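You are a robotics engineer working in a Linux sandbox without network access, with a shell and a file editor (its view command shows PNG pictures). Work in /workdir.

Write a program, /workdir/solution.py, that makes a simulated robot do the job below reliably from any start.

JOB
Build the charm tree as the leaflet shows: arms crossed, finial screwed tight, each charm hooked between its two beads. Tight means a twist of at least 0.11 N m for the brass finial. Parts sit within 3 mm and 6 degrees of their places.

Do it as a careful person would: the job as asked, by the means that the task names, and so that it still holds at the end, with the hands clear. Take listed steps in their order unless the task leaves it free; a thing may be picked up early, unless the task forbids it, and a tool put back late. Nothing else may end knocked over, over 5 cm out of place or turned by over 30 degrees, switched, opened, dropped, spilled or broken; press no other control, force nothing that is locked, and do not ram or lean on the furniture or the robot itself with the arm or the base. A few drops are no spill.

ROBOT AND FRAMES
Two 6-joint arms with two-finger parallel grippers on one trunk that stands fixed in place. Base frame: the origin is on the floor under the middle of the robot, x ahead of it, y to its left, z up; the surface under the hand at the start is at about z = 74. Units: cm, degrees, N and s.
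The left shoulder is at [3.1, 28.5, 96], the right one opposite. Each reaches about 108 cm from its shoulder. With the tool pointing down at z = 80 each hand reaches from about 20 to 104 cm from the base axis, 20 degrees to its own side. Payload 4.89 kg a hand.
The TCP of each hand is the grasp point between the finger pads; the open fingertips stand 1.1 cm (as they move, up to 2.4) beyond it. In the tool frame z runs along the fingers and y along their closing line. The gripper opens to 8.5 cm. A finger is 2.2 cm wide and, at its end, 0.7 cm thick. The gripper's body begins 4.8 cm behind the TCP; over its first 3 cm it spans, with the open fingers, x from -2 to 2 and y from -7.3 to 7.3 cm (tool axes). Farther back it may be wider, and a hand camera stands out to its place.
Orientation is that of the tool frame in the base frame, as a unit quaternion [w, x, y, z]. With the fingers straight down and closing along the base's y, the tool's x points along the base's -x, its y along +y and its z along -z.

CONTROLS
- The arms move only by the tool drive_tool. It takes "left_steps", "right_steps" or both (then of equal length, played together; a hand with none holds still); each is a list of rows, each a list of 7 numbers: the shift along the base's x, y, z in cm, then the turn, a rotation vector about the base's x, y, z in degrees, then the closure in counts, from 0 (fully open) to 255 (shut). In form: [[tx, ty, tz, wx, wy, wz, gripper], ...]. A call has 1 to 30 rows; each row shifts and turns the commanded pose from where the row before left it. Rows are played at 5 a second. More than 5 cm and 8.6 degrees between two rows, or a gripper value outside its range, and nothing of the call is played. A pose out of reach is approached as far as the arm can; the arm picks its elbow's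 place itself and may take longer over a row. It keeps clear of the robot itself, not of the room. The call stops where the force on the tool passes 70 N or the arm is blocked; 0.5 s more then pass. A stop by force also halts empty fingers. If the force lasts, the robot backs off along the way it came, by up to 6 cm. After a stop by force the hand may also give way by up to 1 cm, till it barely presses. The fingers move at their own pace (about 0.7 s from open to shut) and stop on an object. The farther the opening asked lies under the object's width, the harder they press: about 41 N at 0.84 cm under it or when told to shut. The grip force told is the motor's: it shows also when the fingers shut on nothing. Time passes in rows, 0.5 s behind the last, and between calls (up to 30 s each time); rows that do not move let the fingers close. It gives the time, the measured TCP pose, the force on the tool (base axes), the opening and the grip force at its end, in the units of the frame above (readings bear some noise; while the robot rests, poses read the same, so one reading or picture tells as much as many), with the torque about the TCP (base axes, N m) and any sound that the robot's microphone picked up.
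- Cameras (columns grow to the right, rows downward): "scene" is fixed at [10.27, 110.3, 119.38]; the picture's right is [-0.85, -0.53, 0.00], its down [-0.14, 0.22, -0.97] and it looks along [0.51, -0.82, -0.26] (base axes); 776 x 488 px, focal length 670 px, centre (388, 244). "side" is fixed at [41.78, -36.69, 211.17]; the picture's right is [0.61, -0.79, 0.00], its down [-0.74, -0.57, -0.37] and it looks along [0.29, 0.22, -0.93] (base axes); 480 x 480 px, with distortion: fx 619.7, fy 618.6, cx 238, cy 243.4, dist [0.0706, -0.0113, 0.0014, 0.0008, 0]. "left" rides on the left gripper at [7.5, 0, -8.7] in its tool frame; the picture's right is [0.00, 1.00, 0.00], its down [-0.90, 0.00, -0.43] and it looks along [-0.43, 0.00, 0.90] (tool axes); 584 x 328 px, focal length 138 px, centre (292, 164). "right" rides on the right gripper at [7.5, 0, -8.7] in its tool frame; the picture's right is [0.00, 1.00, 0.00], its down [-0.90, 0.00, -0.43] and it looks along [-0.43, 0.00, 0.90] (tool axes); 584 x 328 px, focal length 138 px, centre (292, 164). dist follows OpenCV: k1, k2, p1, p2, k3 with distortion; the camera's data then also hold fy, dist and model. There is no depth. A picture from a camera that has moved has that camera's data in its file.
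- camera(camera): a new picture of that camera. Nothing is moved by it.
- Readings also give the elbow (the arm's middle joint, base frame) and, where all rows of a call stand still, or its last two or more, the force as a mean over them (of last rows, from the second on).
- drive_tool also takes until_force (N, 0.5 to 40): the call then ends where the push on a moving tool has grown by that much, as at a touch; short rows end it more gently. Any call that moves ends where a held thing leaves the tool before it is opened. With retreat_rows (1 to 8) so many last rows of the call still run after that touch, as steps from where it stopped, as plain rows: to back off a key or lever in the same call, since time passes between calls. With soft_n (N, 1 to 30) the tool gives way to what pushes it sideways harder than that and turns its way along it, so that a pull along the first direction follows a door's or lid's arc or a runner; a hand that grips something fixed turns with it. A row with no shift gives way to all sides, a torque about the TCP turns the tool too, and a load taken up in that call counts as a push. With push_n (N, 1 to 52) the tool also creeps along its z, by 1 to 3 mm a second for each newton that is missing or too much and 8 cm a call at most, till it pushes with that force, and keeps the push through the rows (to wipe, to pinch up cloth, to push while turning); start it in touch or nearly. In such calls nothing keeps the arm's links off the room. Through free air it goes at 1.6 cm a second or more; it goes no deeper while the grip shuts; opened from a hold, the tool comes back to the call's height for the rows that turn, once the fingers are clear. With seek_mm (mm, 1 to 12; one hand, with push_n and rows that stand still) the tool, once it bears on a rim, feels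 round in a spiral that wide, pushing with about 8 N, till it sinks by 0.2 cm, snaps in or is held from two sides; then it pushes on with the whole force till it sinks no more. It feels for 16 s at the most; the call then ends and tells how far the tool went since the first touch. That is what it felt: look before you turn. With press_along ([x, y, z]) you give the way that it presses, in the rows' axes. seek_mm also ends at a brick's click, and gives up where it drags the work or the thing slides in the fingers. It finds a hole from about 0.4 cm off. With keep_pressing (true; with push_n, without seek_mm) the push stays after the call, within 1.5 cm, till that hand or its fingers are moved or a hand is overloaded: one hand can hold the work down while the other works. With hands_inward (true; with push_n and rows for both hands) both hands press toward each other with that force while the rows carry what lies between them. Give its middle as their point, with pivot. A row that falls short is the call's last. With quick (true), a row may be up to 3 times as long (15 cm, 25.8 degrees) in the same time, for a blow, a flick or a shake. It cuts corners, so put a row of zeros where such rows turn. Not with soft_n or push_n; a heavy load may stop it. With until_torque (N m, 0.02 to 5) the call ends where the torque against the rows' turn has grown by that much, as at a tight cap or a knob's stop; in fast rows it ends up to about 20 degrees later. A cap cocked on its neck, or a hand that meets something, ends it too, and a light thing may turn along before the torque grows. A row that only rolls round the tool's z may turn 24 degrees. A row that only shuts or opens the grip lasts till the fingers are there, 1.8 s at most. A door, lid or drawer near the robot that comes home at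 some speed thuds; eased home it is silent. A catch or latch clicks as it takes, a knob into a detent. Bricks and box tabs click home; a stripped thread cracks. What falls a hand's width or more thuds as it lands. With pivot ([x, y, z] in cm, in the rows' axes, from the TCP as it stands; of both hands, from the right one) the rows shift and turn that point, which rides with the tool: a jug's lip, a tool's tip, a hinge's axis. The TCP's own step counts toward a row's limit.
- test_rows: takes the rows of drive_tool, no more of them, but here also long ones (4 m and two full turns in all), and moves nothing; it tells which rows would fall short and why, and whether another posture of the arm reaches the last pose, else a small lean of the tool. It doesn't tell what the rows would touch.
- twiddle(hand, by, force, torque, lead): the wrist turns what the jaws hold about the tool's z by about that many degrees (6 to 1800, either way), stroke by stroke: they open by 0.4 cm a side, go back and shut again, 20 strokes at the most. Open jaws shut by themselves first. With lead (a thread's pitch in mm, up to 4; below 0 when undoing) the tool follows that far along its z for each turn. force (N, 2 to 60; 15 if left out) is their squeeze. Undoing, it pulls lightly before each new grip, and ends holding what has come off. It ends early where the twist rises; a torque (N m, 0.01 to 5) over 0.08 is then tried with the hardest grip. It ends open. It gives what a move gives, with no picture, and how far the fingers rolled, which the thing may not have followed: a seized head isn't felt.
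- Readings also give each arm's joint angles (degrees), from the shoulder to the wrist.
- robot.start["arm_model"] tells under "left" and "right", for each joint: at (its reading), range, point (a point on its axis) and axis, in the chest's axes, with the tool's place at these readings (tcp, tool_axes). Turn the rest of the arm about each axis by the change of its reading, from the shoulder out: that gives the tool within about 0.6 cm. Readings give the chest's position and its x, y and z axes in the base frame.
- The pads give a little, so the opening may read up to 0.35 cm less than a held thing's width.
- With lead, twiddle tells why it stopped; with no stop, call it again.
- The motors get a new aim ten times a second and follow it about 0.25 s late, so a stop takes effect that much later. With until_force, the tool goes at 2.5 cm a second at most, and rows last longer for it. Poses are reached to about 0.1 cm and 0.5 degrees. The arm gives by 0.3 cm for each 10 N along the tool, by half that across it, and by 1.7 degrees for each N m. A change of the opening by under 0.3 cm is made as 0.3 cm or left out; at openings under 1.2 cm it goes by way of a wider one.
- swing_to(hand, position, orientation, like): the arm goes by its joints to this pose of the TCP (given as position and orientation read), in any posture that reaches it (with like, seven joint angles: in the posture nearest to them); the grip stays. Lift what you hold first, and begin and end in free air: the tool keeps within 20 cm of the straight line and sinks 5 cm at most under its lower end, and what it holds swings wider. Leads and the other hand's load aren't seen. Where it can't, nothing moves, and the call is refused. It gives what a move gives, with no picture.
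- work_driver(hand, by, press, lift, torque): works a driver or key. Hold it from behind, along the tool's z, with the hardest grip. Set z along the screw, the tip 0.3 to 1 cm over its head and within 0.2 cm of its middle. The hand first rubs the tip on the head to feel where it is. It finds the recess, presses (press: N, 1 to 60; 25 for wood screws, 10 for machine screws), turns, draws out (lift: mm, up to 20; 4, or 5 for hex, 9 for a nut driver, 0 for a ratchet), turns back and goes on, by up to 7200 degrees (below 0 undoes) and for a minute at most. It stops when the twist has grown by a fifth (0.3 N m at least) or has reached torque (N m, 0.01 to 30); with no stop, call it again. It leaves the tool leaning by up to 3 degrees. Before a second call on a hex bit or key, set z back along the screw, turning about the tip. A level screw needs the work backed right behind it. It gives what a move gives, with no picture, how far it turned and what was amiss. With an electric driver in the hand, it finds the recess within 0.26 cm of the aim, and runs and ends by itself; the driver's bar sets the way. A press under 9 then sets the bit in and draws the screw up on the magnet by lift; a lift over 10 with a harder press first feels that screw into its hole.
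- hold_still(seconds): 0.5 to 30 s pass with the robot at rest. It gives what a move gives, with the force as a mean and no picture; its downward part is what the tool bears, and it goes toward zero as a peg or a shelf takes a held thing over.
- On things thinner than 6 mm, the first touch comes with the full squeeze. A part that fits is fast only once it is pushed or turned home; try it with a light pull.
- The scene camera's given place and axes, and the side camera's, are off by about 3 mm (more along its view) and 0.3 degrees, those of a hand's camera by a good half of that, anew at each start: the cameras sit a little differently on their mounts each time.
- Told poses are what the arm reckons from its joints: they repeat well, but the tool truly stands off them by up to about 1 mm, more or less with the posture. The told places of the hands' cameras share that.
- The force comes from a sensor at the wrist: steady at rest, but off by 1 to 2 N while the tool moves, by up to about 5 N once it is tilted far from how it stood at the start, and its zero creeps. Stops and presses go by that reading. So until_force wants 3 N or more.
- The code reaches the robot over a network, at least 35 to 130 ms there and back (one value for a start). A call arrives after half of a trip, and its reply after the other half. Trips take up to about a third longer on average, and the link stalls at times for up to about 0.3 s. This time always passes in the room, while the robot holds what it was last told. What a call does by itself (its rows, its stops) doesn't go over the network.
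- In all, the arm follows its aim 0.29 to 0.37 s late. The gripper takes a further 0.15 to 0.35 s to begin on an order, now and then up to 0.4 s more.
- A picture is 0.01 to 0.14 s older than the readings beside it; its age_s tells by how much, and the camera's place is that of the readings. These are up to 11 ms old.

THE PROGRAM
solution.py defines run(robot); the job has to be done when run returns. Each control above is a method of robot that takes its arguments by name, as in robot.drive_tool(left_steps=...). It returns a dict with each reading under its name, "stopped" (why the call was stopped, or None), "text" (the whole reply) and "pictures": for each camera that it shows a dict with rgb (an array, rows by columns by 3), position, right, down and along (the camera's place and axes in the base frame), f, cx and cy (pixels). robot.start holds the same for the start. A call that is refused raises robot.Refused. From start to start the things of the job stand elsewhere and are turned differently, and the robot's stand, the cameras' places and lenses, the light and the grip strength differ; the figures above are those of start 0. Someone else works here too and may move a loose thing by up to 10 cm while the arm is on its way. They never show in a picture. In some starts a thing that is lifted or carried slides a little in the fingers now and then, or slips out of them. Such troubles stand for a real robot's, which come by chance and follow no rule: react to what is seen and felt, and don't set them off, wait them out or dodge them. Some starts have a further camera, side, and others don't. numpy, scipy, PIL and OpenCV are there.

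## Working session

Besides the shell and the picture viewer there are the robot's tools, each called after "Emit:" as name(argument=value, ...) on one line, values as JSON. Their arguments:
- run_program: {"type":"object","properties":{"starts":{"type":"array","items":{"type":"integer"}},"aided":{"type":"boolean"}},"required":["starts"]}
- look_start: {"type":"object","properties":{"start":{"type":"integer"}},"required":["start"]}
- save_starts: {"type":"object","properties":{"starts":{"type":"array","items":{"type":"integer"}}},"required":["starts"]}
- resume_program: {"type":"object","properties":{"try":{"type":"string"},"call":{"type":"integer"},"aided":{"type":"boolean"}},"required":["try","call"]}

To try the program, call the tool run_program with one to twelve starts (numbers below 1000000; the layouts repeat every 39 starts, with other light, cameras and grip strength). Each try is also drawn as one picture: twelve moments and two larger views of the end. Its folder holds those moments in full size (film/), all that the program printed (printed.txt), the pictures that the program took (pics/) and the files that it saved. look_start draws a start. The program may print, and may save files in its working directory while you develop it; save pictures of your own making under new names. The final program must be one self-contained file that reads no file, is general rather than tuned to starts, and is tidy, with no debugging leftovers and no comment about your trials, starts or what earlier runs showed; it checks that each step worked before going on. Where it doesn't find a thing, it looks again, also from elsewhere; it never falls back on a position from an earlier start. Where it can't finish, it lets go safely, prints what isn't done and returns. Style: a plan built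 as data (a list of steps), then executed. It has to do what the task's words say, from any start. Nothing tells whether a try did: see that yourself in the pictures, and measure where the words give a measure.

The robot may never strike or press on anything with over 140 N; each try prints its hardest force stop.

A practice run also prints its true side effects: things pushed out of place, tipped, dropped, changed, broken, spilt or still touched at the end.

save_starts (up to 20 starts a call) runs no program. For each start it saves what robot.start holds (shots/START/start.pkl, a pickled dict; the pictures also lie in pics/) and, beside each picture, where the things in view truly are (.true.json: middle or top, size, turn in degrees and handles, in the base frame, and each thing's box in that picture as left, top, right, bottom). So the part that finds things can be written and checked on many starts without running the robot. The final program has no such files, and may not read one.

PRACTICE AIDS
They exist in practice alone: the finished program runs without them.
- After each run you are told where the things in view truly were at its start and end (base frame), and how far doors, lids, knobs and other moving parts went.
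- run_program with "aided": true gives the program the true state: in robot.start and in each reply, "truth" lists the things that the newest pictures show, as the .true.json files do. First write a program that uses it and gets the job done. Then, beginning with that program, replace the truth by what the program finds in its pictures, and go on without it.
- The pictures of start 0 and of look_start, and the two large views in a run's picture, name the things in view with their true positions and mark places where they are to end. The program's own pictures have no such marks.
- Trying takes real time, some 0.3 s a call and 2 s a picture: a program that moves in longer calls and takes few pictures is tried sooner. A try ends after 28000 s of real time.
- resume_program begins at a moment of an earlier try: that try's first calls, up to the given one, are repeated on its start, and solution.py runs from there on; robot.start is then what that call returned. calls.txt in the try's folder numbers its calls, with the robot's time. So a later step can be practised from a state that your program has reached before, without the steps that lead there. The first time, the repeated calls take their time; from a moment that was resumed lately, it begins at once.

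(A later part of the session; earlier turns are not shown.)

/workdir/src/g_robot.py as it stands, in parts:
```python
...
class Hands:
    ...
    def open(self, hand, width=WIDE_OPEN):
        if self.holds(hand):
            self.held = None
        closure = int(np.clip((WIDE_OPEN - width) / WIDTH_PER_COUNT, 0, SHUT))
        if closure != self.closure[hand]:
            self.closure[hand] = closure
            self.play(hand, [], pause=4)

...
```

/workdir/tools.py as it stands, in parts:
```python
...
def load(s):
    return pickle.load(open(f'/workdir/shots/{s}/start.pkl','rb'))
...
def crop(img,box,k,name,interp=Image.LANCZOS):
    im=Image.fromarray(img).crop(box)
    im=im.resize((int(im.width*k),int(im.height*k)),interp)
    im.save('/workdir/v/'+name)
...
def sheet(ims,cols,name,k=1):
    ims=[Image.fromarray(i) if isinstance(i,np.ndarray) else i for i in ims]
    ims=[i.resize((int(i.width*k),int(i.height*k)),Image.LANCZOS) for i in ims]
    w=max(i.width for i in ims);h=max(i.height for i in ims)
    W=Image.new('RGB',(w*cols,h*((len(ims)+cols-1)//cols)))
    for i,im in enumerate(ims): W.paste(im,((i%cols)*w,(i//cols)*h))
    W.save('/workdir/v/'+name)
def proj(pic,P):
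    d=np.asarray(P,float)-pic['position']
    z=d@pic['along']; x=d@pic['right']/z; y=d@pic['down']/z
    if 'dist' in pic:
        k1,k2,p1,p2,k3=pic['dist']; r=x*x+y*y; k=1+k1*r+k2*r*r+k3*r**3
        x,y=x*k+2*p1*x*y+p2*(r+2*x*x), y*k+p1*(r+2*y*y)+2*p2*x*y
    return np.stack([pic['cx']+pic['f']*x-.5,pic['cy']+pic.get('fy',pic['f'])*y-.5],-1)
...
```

```bash
cd /workdir && cat runs/027_start4073/pics/174_left.json | head -c 700; echo; python3 - <<'EOF'
from tools import *
import json
ims=[]
for n in ('174_left','176_left','179_left'):
    d=json.load(open(f'runs/027_start4073/pics/{n}.json')); im=np.array(Image.open(f'runs/027_start4073/pics/{n}.png').convert('RGB'))
    d={k:np.array(v) if isinstance(v,list) else v for k,v in d.items()}
    u,v=proj(d,(94.9,25.6,75.5)); print(n,d['position'],u,v)
    ims.append(Image.fromarray(im).crop((int(u-50),int(v-50),int(u+50),int(v+50))).resize((500,500),Image.LANCZOS))
sheet(ims,3,'a.png')
EOF
```

```text
{"position": [82.19, 25.62, 85.35], "right": [0.0022, 1.0, 0.0066], "down": [0.6375, -0.0065, 0.7705], "along": [0.7705, 0.0025, -0.6375], "f": 138.5, "cx": 292.0, "cy": 164.0, "age_s": 0.034}
174_left [82.19 25.62 85.35] 291.00840211592805 167.92350199534863
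176_left [91.1  38.   85.27] 289.6090599575945 169.39852219788685
179_left [95.7  25.31 91.66] 293.5512806865691 168.94405386508728
```

View /workdir/v/a.png

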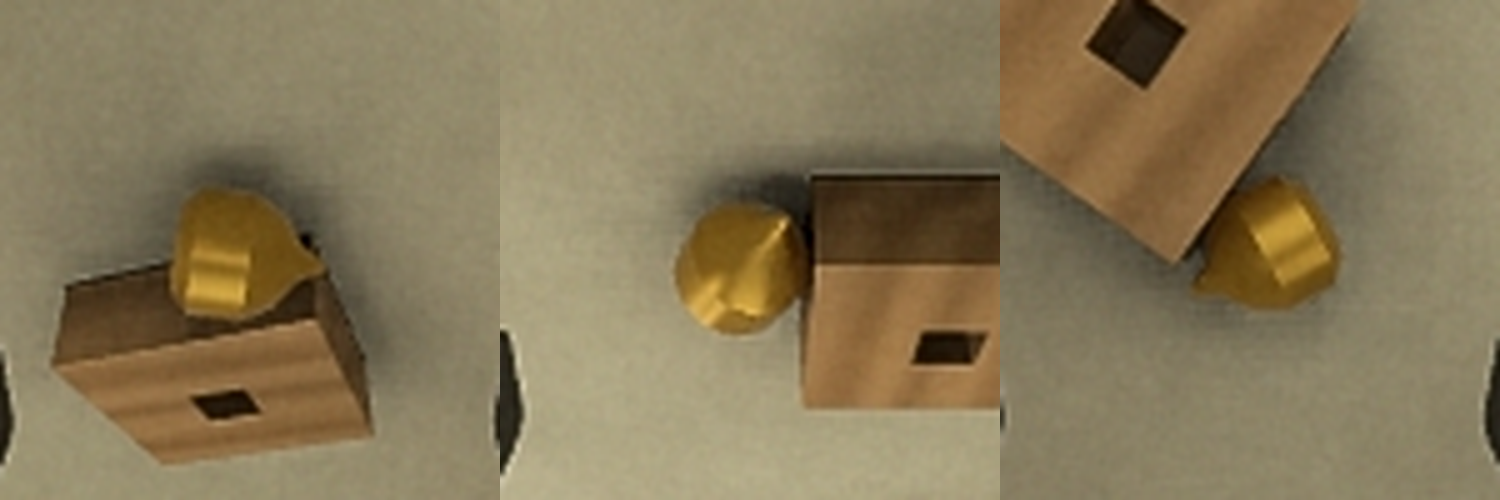

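```bash
cd /workdir && cat src/e_view.py; cat t_cover.py t_loose.py
```

```text
# ---------------------------------------------------------------------------------------------------
# Pictures, and the fitting of models to them
# ---------------------------------------------------------------------------------------------------

Shape = namedtuple('Shape', 'thing colour flat corners pixels')
Edges = namedtuple('Edges', 'view points normals targets weights')

GAMMA = 2.2
SWELLING = 0.4

# A colour is a set of ramps over log(red / green), log(blue / green) and log(brightness), with the
# table's colour as white: (weights of the three, where the ramp is 0, where it is 1).
COLOURS = {
    'dark': [((0, 0, 1), -0.15, -0.7), ((1, 0, 0), 0.3, 0.15), ((1, 0, 0), -0.35, -0.2), ((0, 1, 0), -0.45, -0.2),
             ((0, 1, 0), 0.4, 0.25)],
    'red': [((1, 0.4, 0), 0.17, 0.45)],
    'green': [((1, 0, 0), -0.06, -0.22), ((0, 1, 0), 0.0, -0.12)],
    'blue': [((-1, 1, 0), 0.15, 0.35), ((0, 1, 0), 0.05, 0.2)],
    'yellow': [((1, 1, 0), -0.12, -0.4), ((1, 0, 0), -0.08, 0.04), ((0, 0, 1), -1.0, -0.6)],
    'gold': [((1.2, 1, 0), -0.02, -0.18), ((1, 0, 0), -0.08, 0.03), ((0, 0, 1), -1.5, -1.0)],
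    'wood': [((0, 1, 0), -0.06, -0.2), ((1, 0, 0), 0.03, 0.1), ((1, 0, 0), 0.42, 0.3), ((1.2, 1, 0), -0.32, -0.18)],
    'table': [((1, 0, 0), 0.12, 0.06), ((0, 1, 0), -0.16, -0.08), ((0, 0, 1), -0.6, -0.35)],
}


def camera_pose(picture):
    pose = np.eye(4)
    pose[:3] = np.c_[picture['right'], picture['down'], picture['along'], picture['position']]
    return pose


def sample(image, pixels):
    """An image's values at an array of pixels; 0 outside it."""
    grid = np.reshape(pixels, (-1, np.shape(pixels)[-2], 2)).astype(np.float32)
    return cv2.remap(image, grid, None, cv2.INTER_LINEAR).reshape(np.shape(pixels)[:-1] + image.shape[2:])


def table_grid(xs, ys, z=TABLE):
    return np.dstack([*np.meshgrid(xs, ys, indexing='ij'), np.full((len(xs), len(ys)), z)])


class View:
    """A hand camera's picture, with the tool's pose and opening when it was taken."""

    def __init__(self, picture, tool, width):
        self.picture, self.tool, self.width = picture, tool, width
        self.camera, self.size = camera_pose(picture), picture['rgb'].shape[:2]
        self.light = cv2.GaussianBlur(picture['rgb'].astype(np.float32) ** GAMMA, (3, 3), 0.5)
        self.rgb, self.maps = self.light ** (1 / GAMMA), {}

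    def correct(self, white, offset):
        """Take out the camera's colour cast, and its offset (in the tool's axes) from its told place."""
        self.rgb, self.light, self.maps = self.rgb / np.float32(white), self.light / np.float32(white) ** GAMMA, {}
        self.camera[:3, 3] += self.tool[:3, :3] @ offset
        return self

    def likeness(self, colour):
        """For each pixel, from 0 to 1, how much it looks like a colour."""
        if colour not in self.maps:
            logs = np.log(self.rgb + 0.03)
            features = np.dstack([logs[..., 0] - logs[..., 1], logs[..., 2] - logs[..., 1], logs.max(2)])
            ramps = [(features @ np.float32(weights) - zero) / (one - zero) for weights, zero, one in COLOURS[colour]]
            self.maps[colour] = np.clip(np.min(ramps, axis=0), 0, 1)
        return self.maps[colour]

    def project(self, points):
        """Pixels and depths of points in the base frame."""
        local = (points - self.camera[:3, 3]) @ self.camera[:3, :3]
        centre = self.picture['cx'] - 0.5, self.picture['cy'] - 0.5
        return self.picture['f'] * local[..., :2] / np.maximum(local[..., 2:], 0.3) + centre, local[..., 2]

    def outline(self, thing, solid, points):
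        pixels, depths = self.project(points)
        if depths.min() < 0.5 or (pixels.max(0) < 0).any() or (pixels.min(0) > self.size[::-1]).any():
            return None
        hull = cv2.convexHull(pixels.astype(np.float32), returnPoints=False)[:, 0]
        return Shape(thing, solid.colour, solid.flat, points[hull], pixels[hull])

    def near(self, group, things):
        """The group, and those other things that may overlap it in this picture."""
        def bounds(thing):
            balls = thing.balls()
            pixels, depths = self.project(balls[:, :3])
            radii = 3 + 2 * self.picture['f'] * balls[:, 3:] / np.maximum(depths[:, None], 2)
            return np.r_[(pixels - radii).min(0), -(pixels + radii).max(0)]

        own = np.min([bounds(thing) for thing in group], axis=0)
        return group + [thing for thing in things if thing not in group and (bounds(thing) + np.roll(own, 2) < 0).all()]

    def draw(self, things):
        """The outlines of all solids from back to front, and an image of which of them each pixel shows."""
        layers = []
        for thing in things:
            covers = np.vstack([cover.balls() for cover in things if cover is not thing] + [(0, 0, 0, 0)])
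            for solid in thing.model.solids:
                points = place(thing.pose, solid.points)
                middle = points.mean(0)
                if solid.flat:
                    layers.append((0, points[:, 2].max(), thing, solid, points))
                elif thing.kind != 'mast' or apart(np.array([(*middle, 0)]), covers) > 0:
                    between = abs((points - self.tool[:3, 3]) @ self.tool[:3, 1]).max() < self.width / 2 + 0.6
                    layers.append((3 if between else 1, -norm(middle - self.camera[:3, 3]), thing, solid, points))
        for index, limits in enumerate(gripper_boxes(self.width)[:5]):
            for side in (-1, 1):
                solid = box('dark', limits[0:2], side * limits[2:4], limits[4:6])
                layers.append((2 if index < 3 else 4, 0, None, solid, place(self.tool, solid.points)))
        shapes = [self.outline(*layer[2:]) for layer in sorted(layers, key=lambda layer: layer[:2])]
        shapes = [shape for shape in shapes if shape]
        shown = np.full(self.size, -1, np.int16)
        for index, shape in enumerate(shapes):
            cv2.fillConvexPoly(shown, np.round(shape.pixels * 16).astype(np.int32), index, shift=4)
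        return shapes, shown

    def rim(self, shape):
        """Points along a shape's outline that lie in the picture, with their pixels and outward normals."""
        sides = np.roll(shape.pixels, -1, axis=0) - shape.pixels
        lengths = norm(sides, axis=1) + 1e-9
        ends = np.cumsum(lengths)
        at = np.arange(0.5, ends[-1], 1.5)
        side = np.searchsorted(ends, at)
        share = 1 - (ends[side] - at) / lengths[side]
        points = shape.corners[side] + share[:, None] * (np.roll(shape.corners, -1, axis=0) - shape.corners)[side]
        normals = (sides / lengths[:, None])[side][:, ::-1] * (1, -1)
        pixels = self.project(points)[0]
        inside = ((pixels > 4) & (pixels < np.subtract(self.size[::-1], 5))).all(1)
        return points[inside], pixels[inside], normals[inside]

    def find_edges(self, colour, points, pixels, normals, reach):
        """Where, along each normal and within reach, the colour gives way to something else."""
        steps = np.arange(-reach - 1.5, reach + 1.6, 0.5)
        probes = pixels[:, None] + normals[:, None] * steps[:, None]
        light, like = sample(self.light, probes), sample(self.likeness(colour), probes)
        slope = norm(light[:, 2:] - light[:, :-2], axis=2)
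        score = slope[:, 2:-2] / (0.12 + np.maximum(light[:, :-6], light[:, 6:]).max(2))
        score *= np.clip(like[:, :-6] - like[:, 6:], 0, 1) * np.exp(-0.5 * (steps[3:-3] / reach) ** 2)
        around = score.argmax(1)[:, None] + np.arange(5)
        peak = np.take_along_axis(slope, around, 1)
        peak = np.maximum(peak - 0.6 * peak.max(1, keepdims=True), 0) + 1e-9
        found = (steps[1:-1][around] * peak).sum(1) / peak.sum(1)
        return Edges(self, points, normals, pixels + normals * found[:, None], np.minimum(score.max(1) / 0.08, 1))

    def edges(self, group, things, reach):
        """The edges found for the visible outlines of a group of things."""
        shapes, shown = self.draw(self.near(group, things))
        colours = np.array([shape.colour for shape in shapes] + ['table'])
        rims = {}
        for index, shape in enumerate(shapes):
            if shape.thing in group:
                points, pixels, normals = self.rim(shape)
                inner, outer = (shown[tuple(np.round(pixels + out * normals).astype(int).T[::-1])]
                                for out in (-0.7, 1.8))
                clear = (inner <= index) & (outer < index) & (colours[outer] != shape.colour)
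                if clear.any():
                    rims.setdefault(shape.colour, []).append((points[clear], pixels[clear], normals[clear]))
        return [self.find_edges(colour, *map(np.vstack, zip(*parts)), reach) for colour, parts in rims.items()]

    def filling(self, things):
        """For each thing, the number of pixels it should fill, and how many of them have its colour."""
        shapes, shown = self.draw(things)
        seen = shown >= 0
        counts = np.bincount(shown[seen], minlength=len(shapes))
        sums = {colour: np.bincount(shown[seen], self.likeness(colour)[seen], len(shapes))
                for colour in {shape.colour for shape in shapes}}
        totals = {thing: np.zeros(2) for thing in things}
        for index, shape in enumerate(shapes):
            if shape.thing:
                totals[shape.thing] += counts[index], sums[shape.colour][index]
        return totals


def misses(edges, pose=np.eye(4)):
    """By how many pixels the outline, moved by a pose, falls short of the edges found."""
    return ((edges.targets - edges.view.project(place(pose, edges.points))[0]) * edges.normals).sum(1)


def best_move(found, frame, spread, so_far, scale, focus=None):
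    """The small move (shift and turn in a frame) that brings outlines onto their edges.

    spread is how far each of the six may be expected to go, so_far how far they have gone.
    Each colour may look up to about SWELLING pixels fatter or thinner than it is, which says nothing
    of its distance. Edges near the focus, if there is one, count the most.
    """
    def moved(move):
        return frame @ stepped(np.eye(4), move) @ inv(frame)

    free = np.flatnonzero(spread)
    start = np.concatenate([misses(edges) for edges in found])
    slopes = np.array([start - np.concatenate([misses(edges, moved(unit * 0.01)) for edges in found])
                       for unit in np.eye(6)[free]]).T / 0.01
    weights = np.concatenate([edges.weights for edges in found])
    if focus is not None:
        weights = weights / (1 + (norm(np.vstack([edges.points for edges in found]) - focus, axis=1) / 7) ** 2)
    swelling = np.repeat(np.eye(len(found)), [len(edges.points) for edges in found], axis=0)
    slopes = np.c_[slopes, swelling]
    prior = 1 / np.square(np.r_[np.take(spread, free), np.full(len(found), SWELLING)])
    solution, gone = np.zeros(len(prior)), np.r_[so_far[free], np.zeros(len(found))]
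    for _ in range(6):
        trusted = slopes.T * weights / (1 + ((start - slopes @ solution) / scale) ** 2)
        solution = np.linalg.solve(trusted @ slopes + np.diag(prior), trusted @ start - prior * gone)
    move = np.zeros(6)
    move[free] = solution[:len(free)]
    return move, moved(move)


def fit(group, views, things, spread, frame=None, focus=None, reaches=(6, 3, 2, 1.5)):
    """Move a group of things as one until its outlines lie on the edges in the views."""
    frame = shift(*group[0].pose[:3, 3]) if frame is None else frame
    so_far = np.zeros(6)
    for reach in reaches:
        found = [edges for view in views for edges in view.edges(group, things, reach)]
        if not found:
            return
        move, pose = best_move(found, frame, spread, so_far, reach / 3, focus)
        so_far, frame = so_far + move, shift(*(place(pose, frame[:3, 3]) - frame[:3, 3])) @ frame
        for thing in group:
            thing.pose = pose @ thing.pose


def match(group, views, things):
    """From 0 to 1, how well a group's colours and outline agree with the views; None if it is hidden."""
    filled, outlined = np.zeros(2), np.zeros(2)
    for view in views:
        totals = view.filling(view.near(group, things))
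        filled += sum(totals[thing] for thing in group)
        for edges in view.edges(group, things, 2):
            outlined += len(edges.points), (edges.weights * np.exp(-0.5 * (misses(edges) / 0.9) ** 2)).sum()
    if filled[0] < 15 or outlined[0] < 6:
        return None
    return filled[1] / filled[0] * outlined[1] / outlined[0]


def table_white(views):
    """The table's colour in the raw pictures of one camera."""
    grid = table_grid(np.arange(70, 100), np.arange(-40, 41))
    colours = []
    for view in views:
        pixels = view.project(grid)[0]
        colours.append(sample(view.rgb, pixels)[sample(np.float32(view.draw([])[1] < 0), pixels) > 0.99])
    colours = np.vstack(colours)
    return np.median(colours[colours[:, 2] > np.percentile(colours[:, 2], 25)], axis=0)


def mount_offset(views):
    """How far a camera truly sits from its told place, by where it sees the tips of its own fingers."""
    offset = np.zeros(3)
    for reach in (6, 3, 2, 2):
        found = []
        for view, side in product(views, (-1, 1)):
            face, tip = side * view.width / 2, fingertip(view.width)
            pad = box('dark', 1.1, (face, face + side * 0.6), (tip - 3.6, tip))
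            points, pixels, normals = view.rim(view.outline(None, pad, place(view.tool, pad.points - offset)))
            local = place(inv(view.tool), points) + offset
            bare = (local[:, 2] > tip - 0.6) | ((local[:, 0] < 0) & (local[:, 2] > tip - 3.0))
            edges = view.find_edges('dark', points[bare], pixels[bare], normals[bare], reach)
            found.append(edges._replace(view=views[0], points=place(views[0].camera @ inv(view.camera), edges.points)))
        offset -= best_move(found, views[0].tool, (0.3, 0.3, 0.3, 0, 0, 0), np.r_[-offset, 0, 0, 0], reach / 3)[0][:3]
    return offset
# can a part that lies at a random place near its way be brought to the tree?
from t_state import *
import glob,time,sys
np.set_printoptions(precision=1,suppress=True,linewidth=200)
rng=np.random.default_rng(int(sys.argv[1])); T0=time.time(); res={}; WHY=['']
def plan(j,step,thing,depth=0):
    goals=goals_for(step,j.frame(step.on))
    if next(j.bench.transfers([thing],goals,step.way),None): return depth
    if depth==3: WHY[0]+=' loops'; return None
    tr=next(j.bench.transfers([thing],j.bench.stopovers(thing,j.site,goals,step.way),SETTING,True),None)
    if not tr:
        G=[*thing.model.grips,*thing.rescues()]; goals=j.bench.resting_places(thing,j.site)
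        ok=[(h,g) for h in HANDS for g in G if j.bench.taking(h,thing,g)<np.inf]
        reach=sum(not np.isnan(ARMS[h].joints(way_in(gripping(thing,g)))).any() for h in HANDS for g in G)
        bare=sum(Bench([thing],j.bench.edge).taking(h,thing,g)<np.inf for h in HANDS for g in G)
        WHY[0]+=f' depth {depth} reach {reach} bare {bare} takes {len(ok)} goals {len(goals)}'
        return None
    thing.pose=tr.goal; thing.settle(np.inf); WHY[0]+=' ->%.0f,%.0f lean %.0f'%(*thing.middle()[:2],lean(thing.pose))
    return plan(j,step,thing,depth+1)
for d in rng.permutation(sorted(glob.glob('runs/013_start*[0-9]'))):
    seen=set()
    for f in sorted(glob.glob(d+'/v[0-9]*.pkl')):
        r=pickle.load(open(f,'rb'))
        if not r['tag'].startswith('build_in') or not r['held'] or time.time()-T0>480: continue
        j,v,r=job_at(f); step=j.undone()[0]; thing=j.held.thing; j.held=None
        if step.name in seen or (len(sys.argv)>2 and sys.argv[2] not in step.kind) or ('charm' in step.kind and rng.random()<.6): continue
        seen.add(step.name); site=j.frame('foot')
        src=next(t for t in job_at(f[:-7]+'%03d.pkl'%(int(f[-7:-4])-1))[0].bench.things if t.kind==thing.kind and t.seat is None).pose[:2,3]
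        for rest in [thing.model.rests[-1]]+([thing.model.rests[1]] if 'charm' in step.kind else []):
            while 1:
                p=src+(site[:2,3]-src)*rng.random()+rng.normal(0,5,2)
                thing.pose=shift(*p,TABLE)@turn(z=rng.uniform(0,360))@rest.pose@turn(z=rng.uniform(0,360) if thing.kind not in('mast','arm') else 0)
                if apart(thing.balls(),j.bench.balls([thing]))>.5 and thing.balls()[:,0].min()>j.bench.edge: break
            thing.settle(.35)
            room=apart(thing.balls(),j.bench.balls([thing])); where=thing.middle(); ln=lean(thing.pose); hd=heading(thing.pose@turn(y=-90))
            WHY[0]=''; t0=time.time(); n=plan(j,step,thing)
            WHY[0]+=' %.0fs'%(time.time()-t0); key=thing.kind.split()[-1]+(' lying' if ln>10 else ' upright'); res.setdefault(key,[]).append(n); res.setdefault('time',[]).append(int(time.time()-t0)//5*5)
            if n is None: print(f[5:],step.name,where,'lean %.0f axis %.0f room %.1f from tree %.1f'%(ln,hd,room,norm(where[:2]-site[:2,3])),WHY[0],flush=True)
for k,a in res.items(): print(k,Counter(a))
from t_state import *
import glob,sys
from multiprocessing import Pool
np.set_printoptions(precision=2,suppress=True,linewidth=200)
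MID={'foot':1.8,'mast':11.15,'arm':.7,'spacer':2,'finial':1.7}
def one(f):
    r=pickle.load(open(f,'rb'))
    if not r['held'] or r['held'][4] is None or r['hand']!=r['held'][0] or not r['truth']: return None
    j,v,r=job_at(f); th=j.held.thing
    if th.kind in('spacer','finial','foot') or lean(th.pose)>20: return None
    ts=[t for t in r['truth'] if KINDS.get(t['name'])==th.kind]
    if not ts: return None
    m0,s0=j.seen_in_hand(v,j.held.seen,np.arange(0,th.model.slack,0.5))
    upright = shift(*place(v.tool, (0, 0, 1.4))) @ turn(z=heading(v.tool @ turn(z=90)) - 90)
    th.pose=v.tool@s0
    fit([th],[v],j.bench.things,(0.3,0.05,1,0.3,5,0.3),upright,None,(4,3,2,1.5,1.5))
    m1=match([th],[v],j.bench.things) or 0
    mid=place(th.pose,(0,0,MID.get(th.kind,-4.52))); t=min(ts,key=lambda t:norm(mid-t['centre']))
    return f,th.kind,r['tag'],m0,m1,lean(v.tool@s0),lean(th.pose),t.get('tilt',0),step_between(s0,inv(v.tool)@th.pose)[4]
if __name__=='__main__':
    fs=sorted(sum([glob.glob(f'runs/{r}_*/v*.pkl') for r in ('016','018','019','020','021','024')],[]))
    with Pool(4) as p: out=[o for o in p.map(one,fs,20) if o]
    pickle.dump(out,open('v/loose.pkl','wb'))
    for kind in('mast','arm','charm'):
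        o=[x for x in out if x[1].endswith(kind)]
        ratio=np.array([x[4]/x[3] for x in o]); print(kind,len(o),'ratio pct',np.percentile(ratio,[50,90,99,100]),'turn sd',np.std([x[8] for x in o]))
        for x in sorted(o,key=lambda x:-x[4]/x[3])[:10]: print('  ',x[0][5:],x[1],x[2],'m %.2f %.2f lean %.1f -> %.1f true %s'%x[3:8])
```

```bash
cd /workdir && cmp solution.py keep/final_026.py && echo same && wc -l solution.py src/*
```

```text
same
  1923 solution.py
    90 src/a_head.py
   253 src/b_parts.py
   193 src/c_arm.py
   264 src/d_bench.py
   259 src/e_view.py
   227 src/f_find.py
   130 src/g_robot.py
   461 src/h_job.py
    46 src/y_plan.py
    63 src/z_drop.py
    32 src/z_fault.py
    79 src/z_rec.py
     6 src/z_survey.py
  4026 total
```

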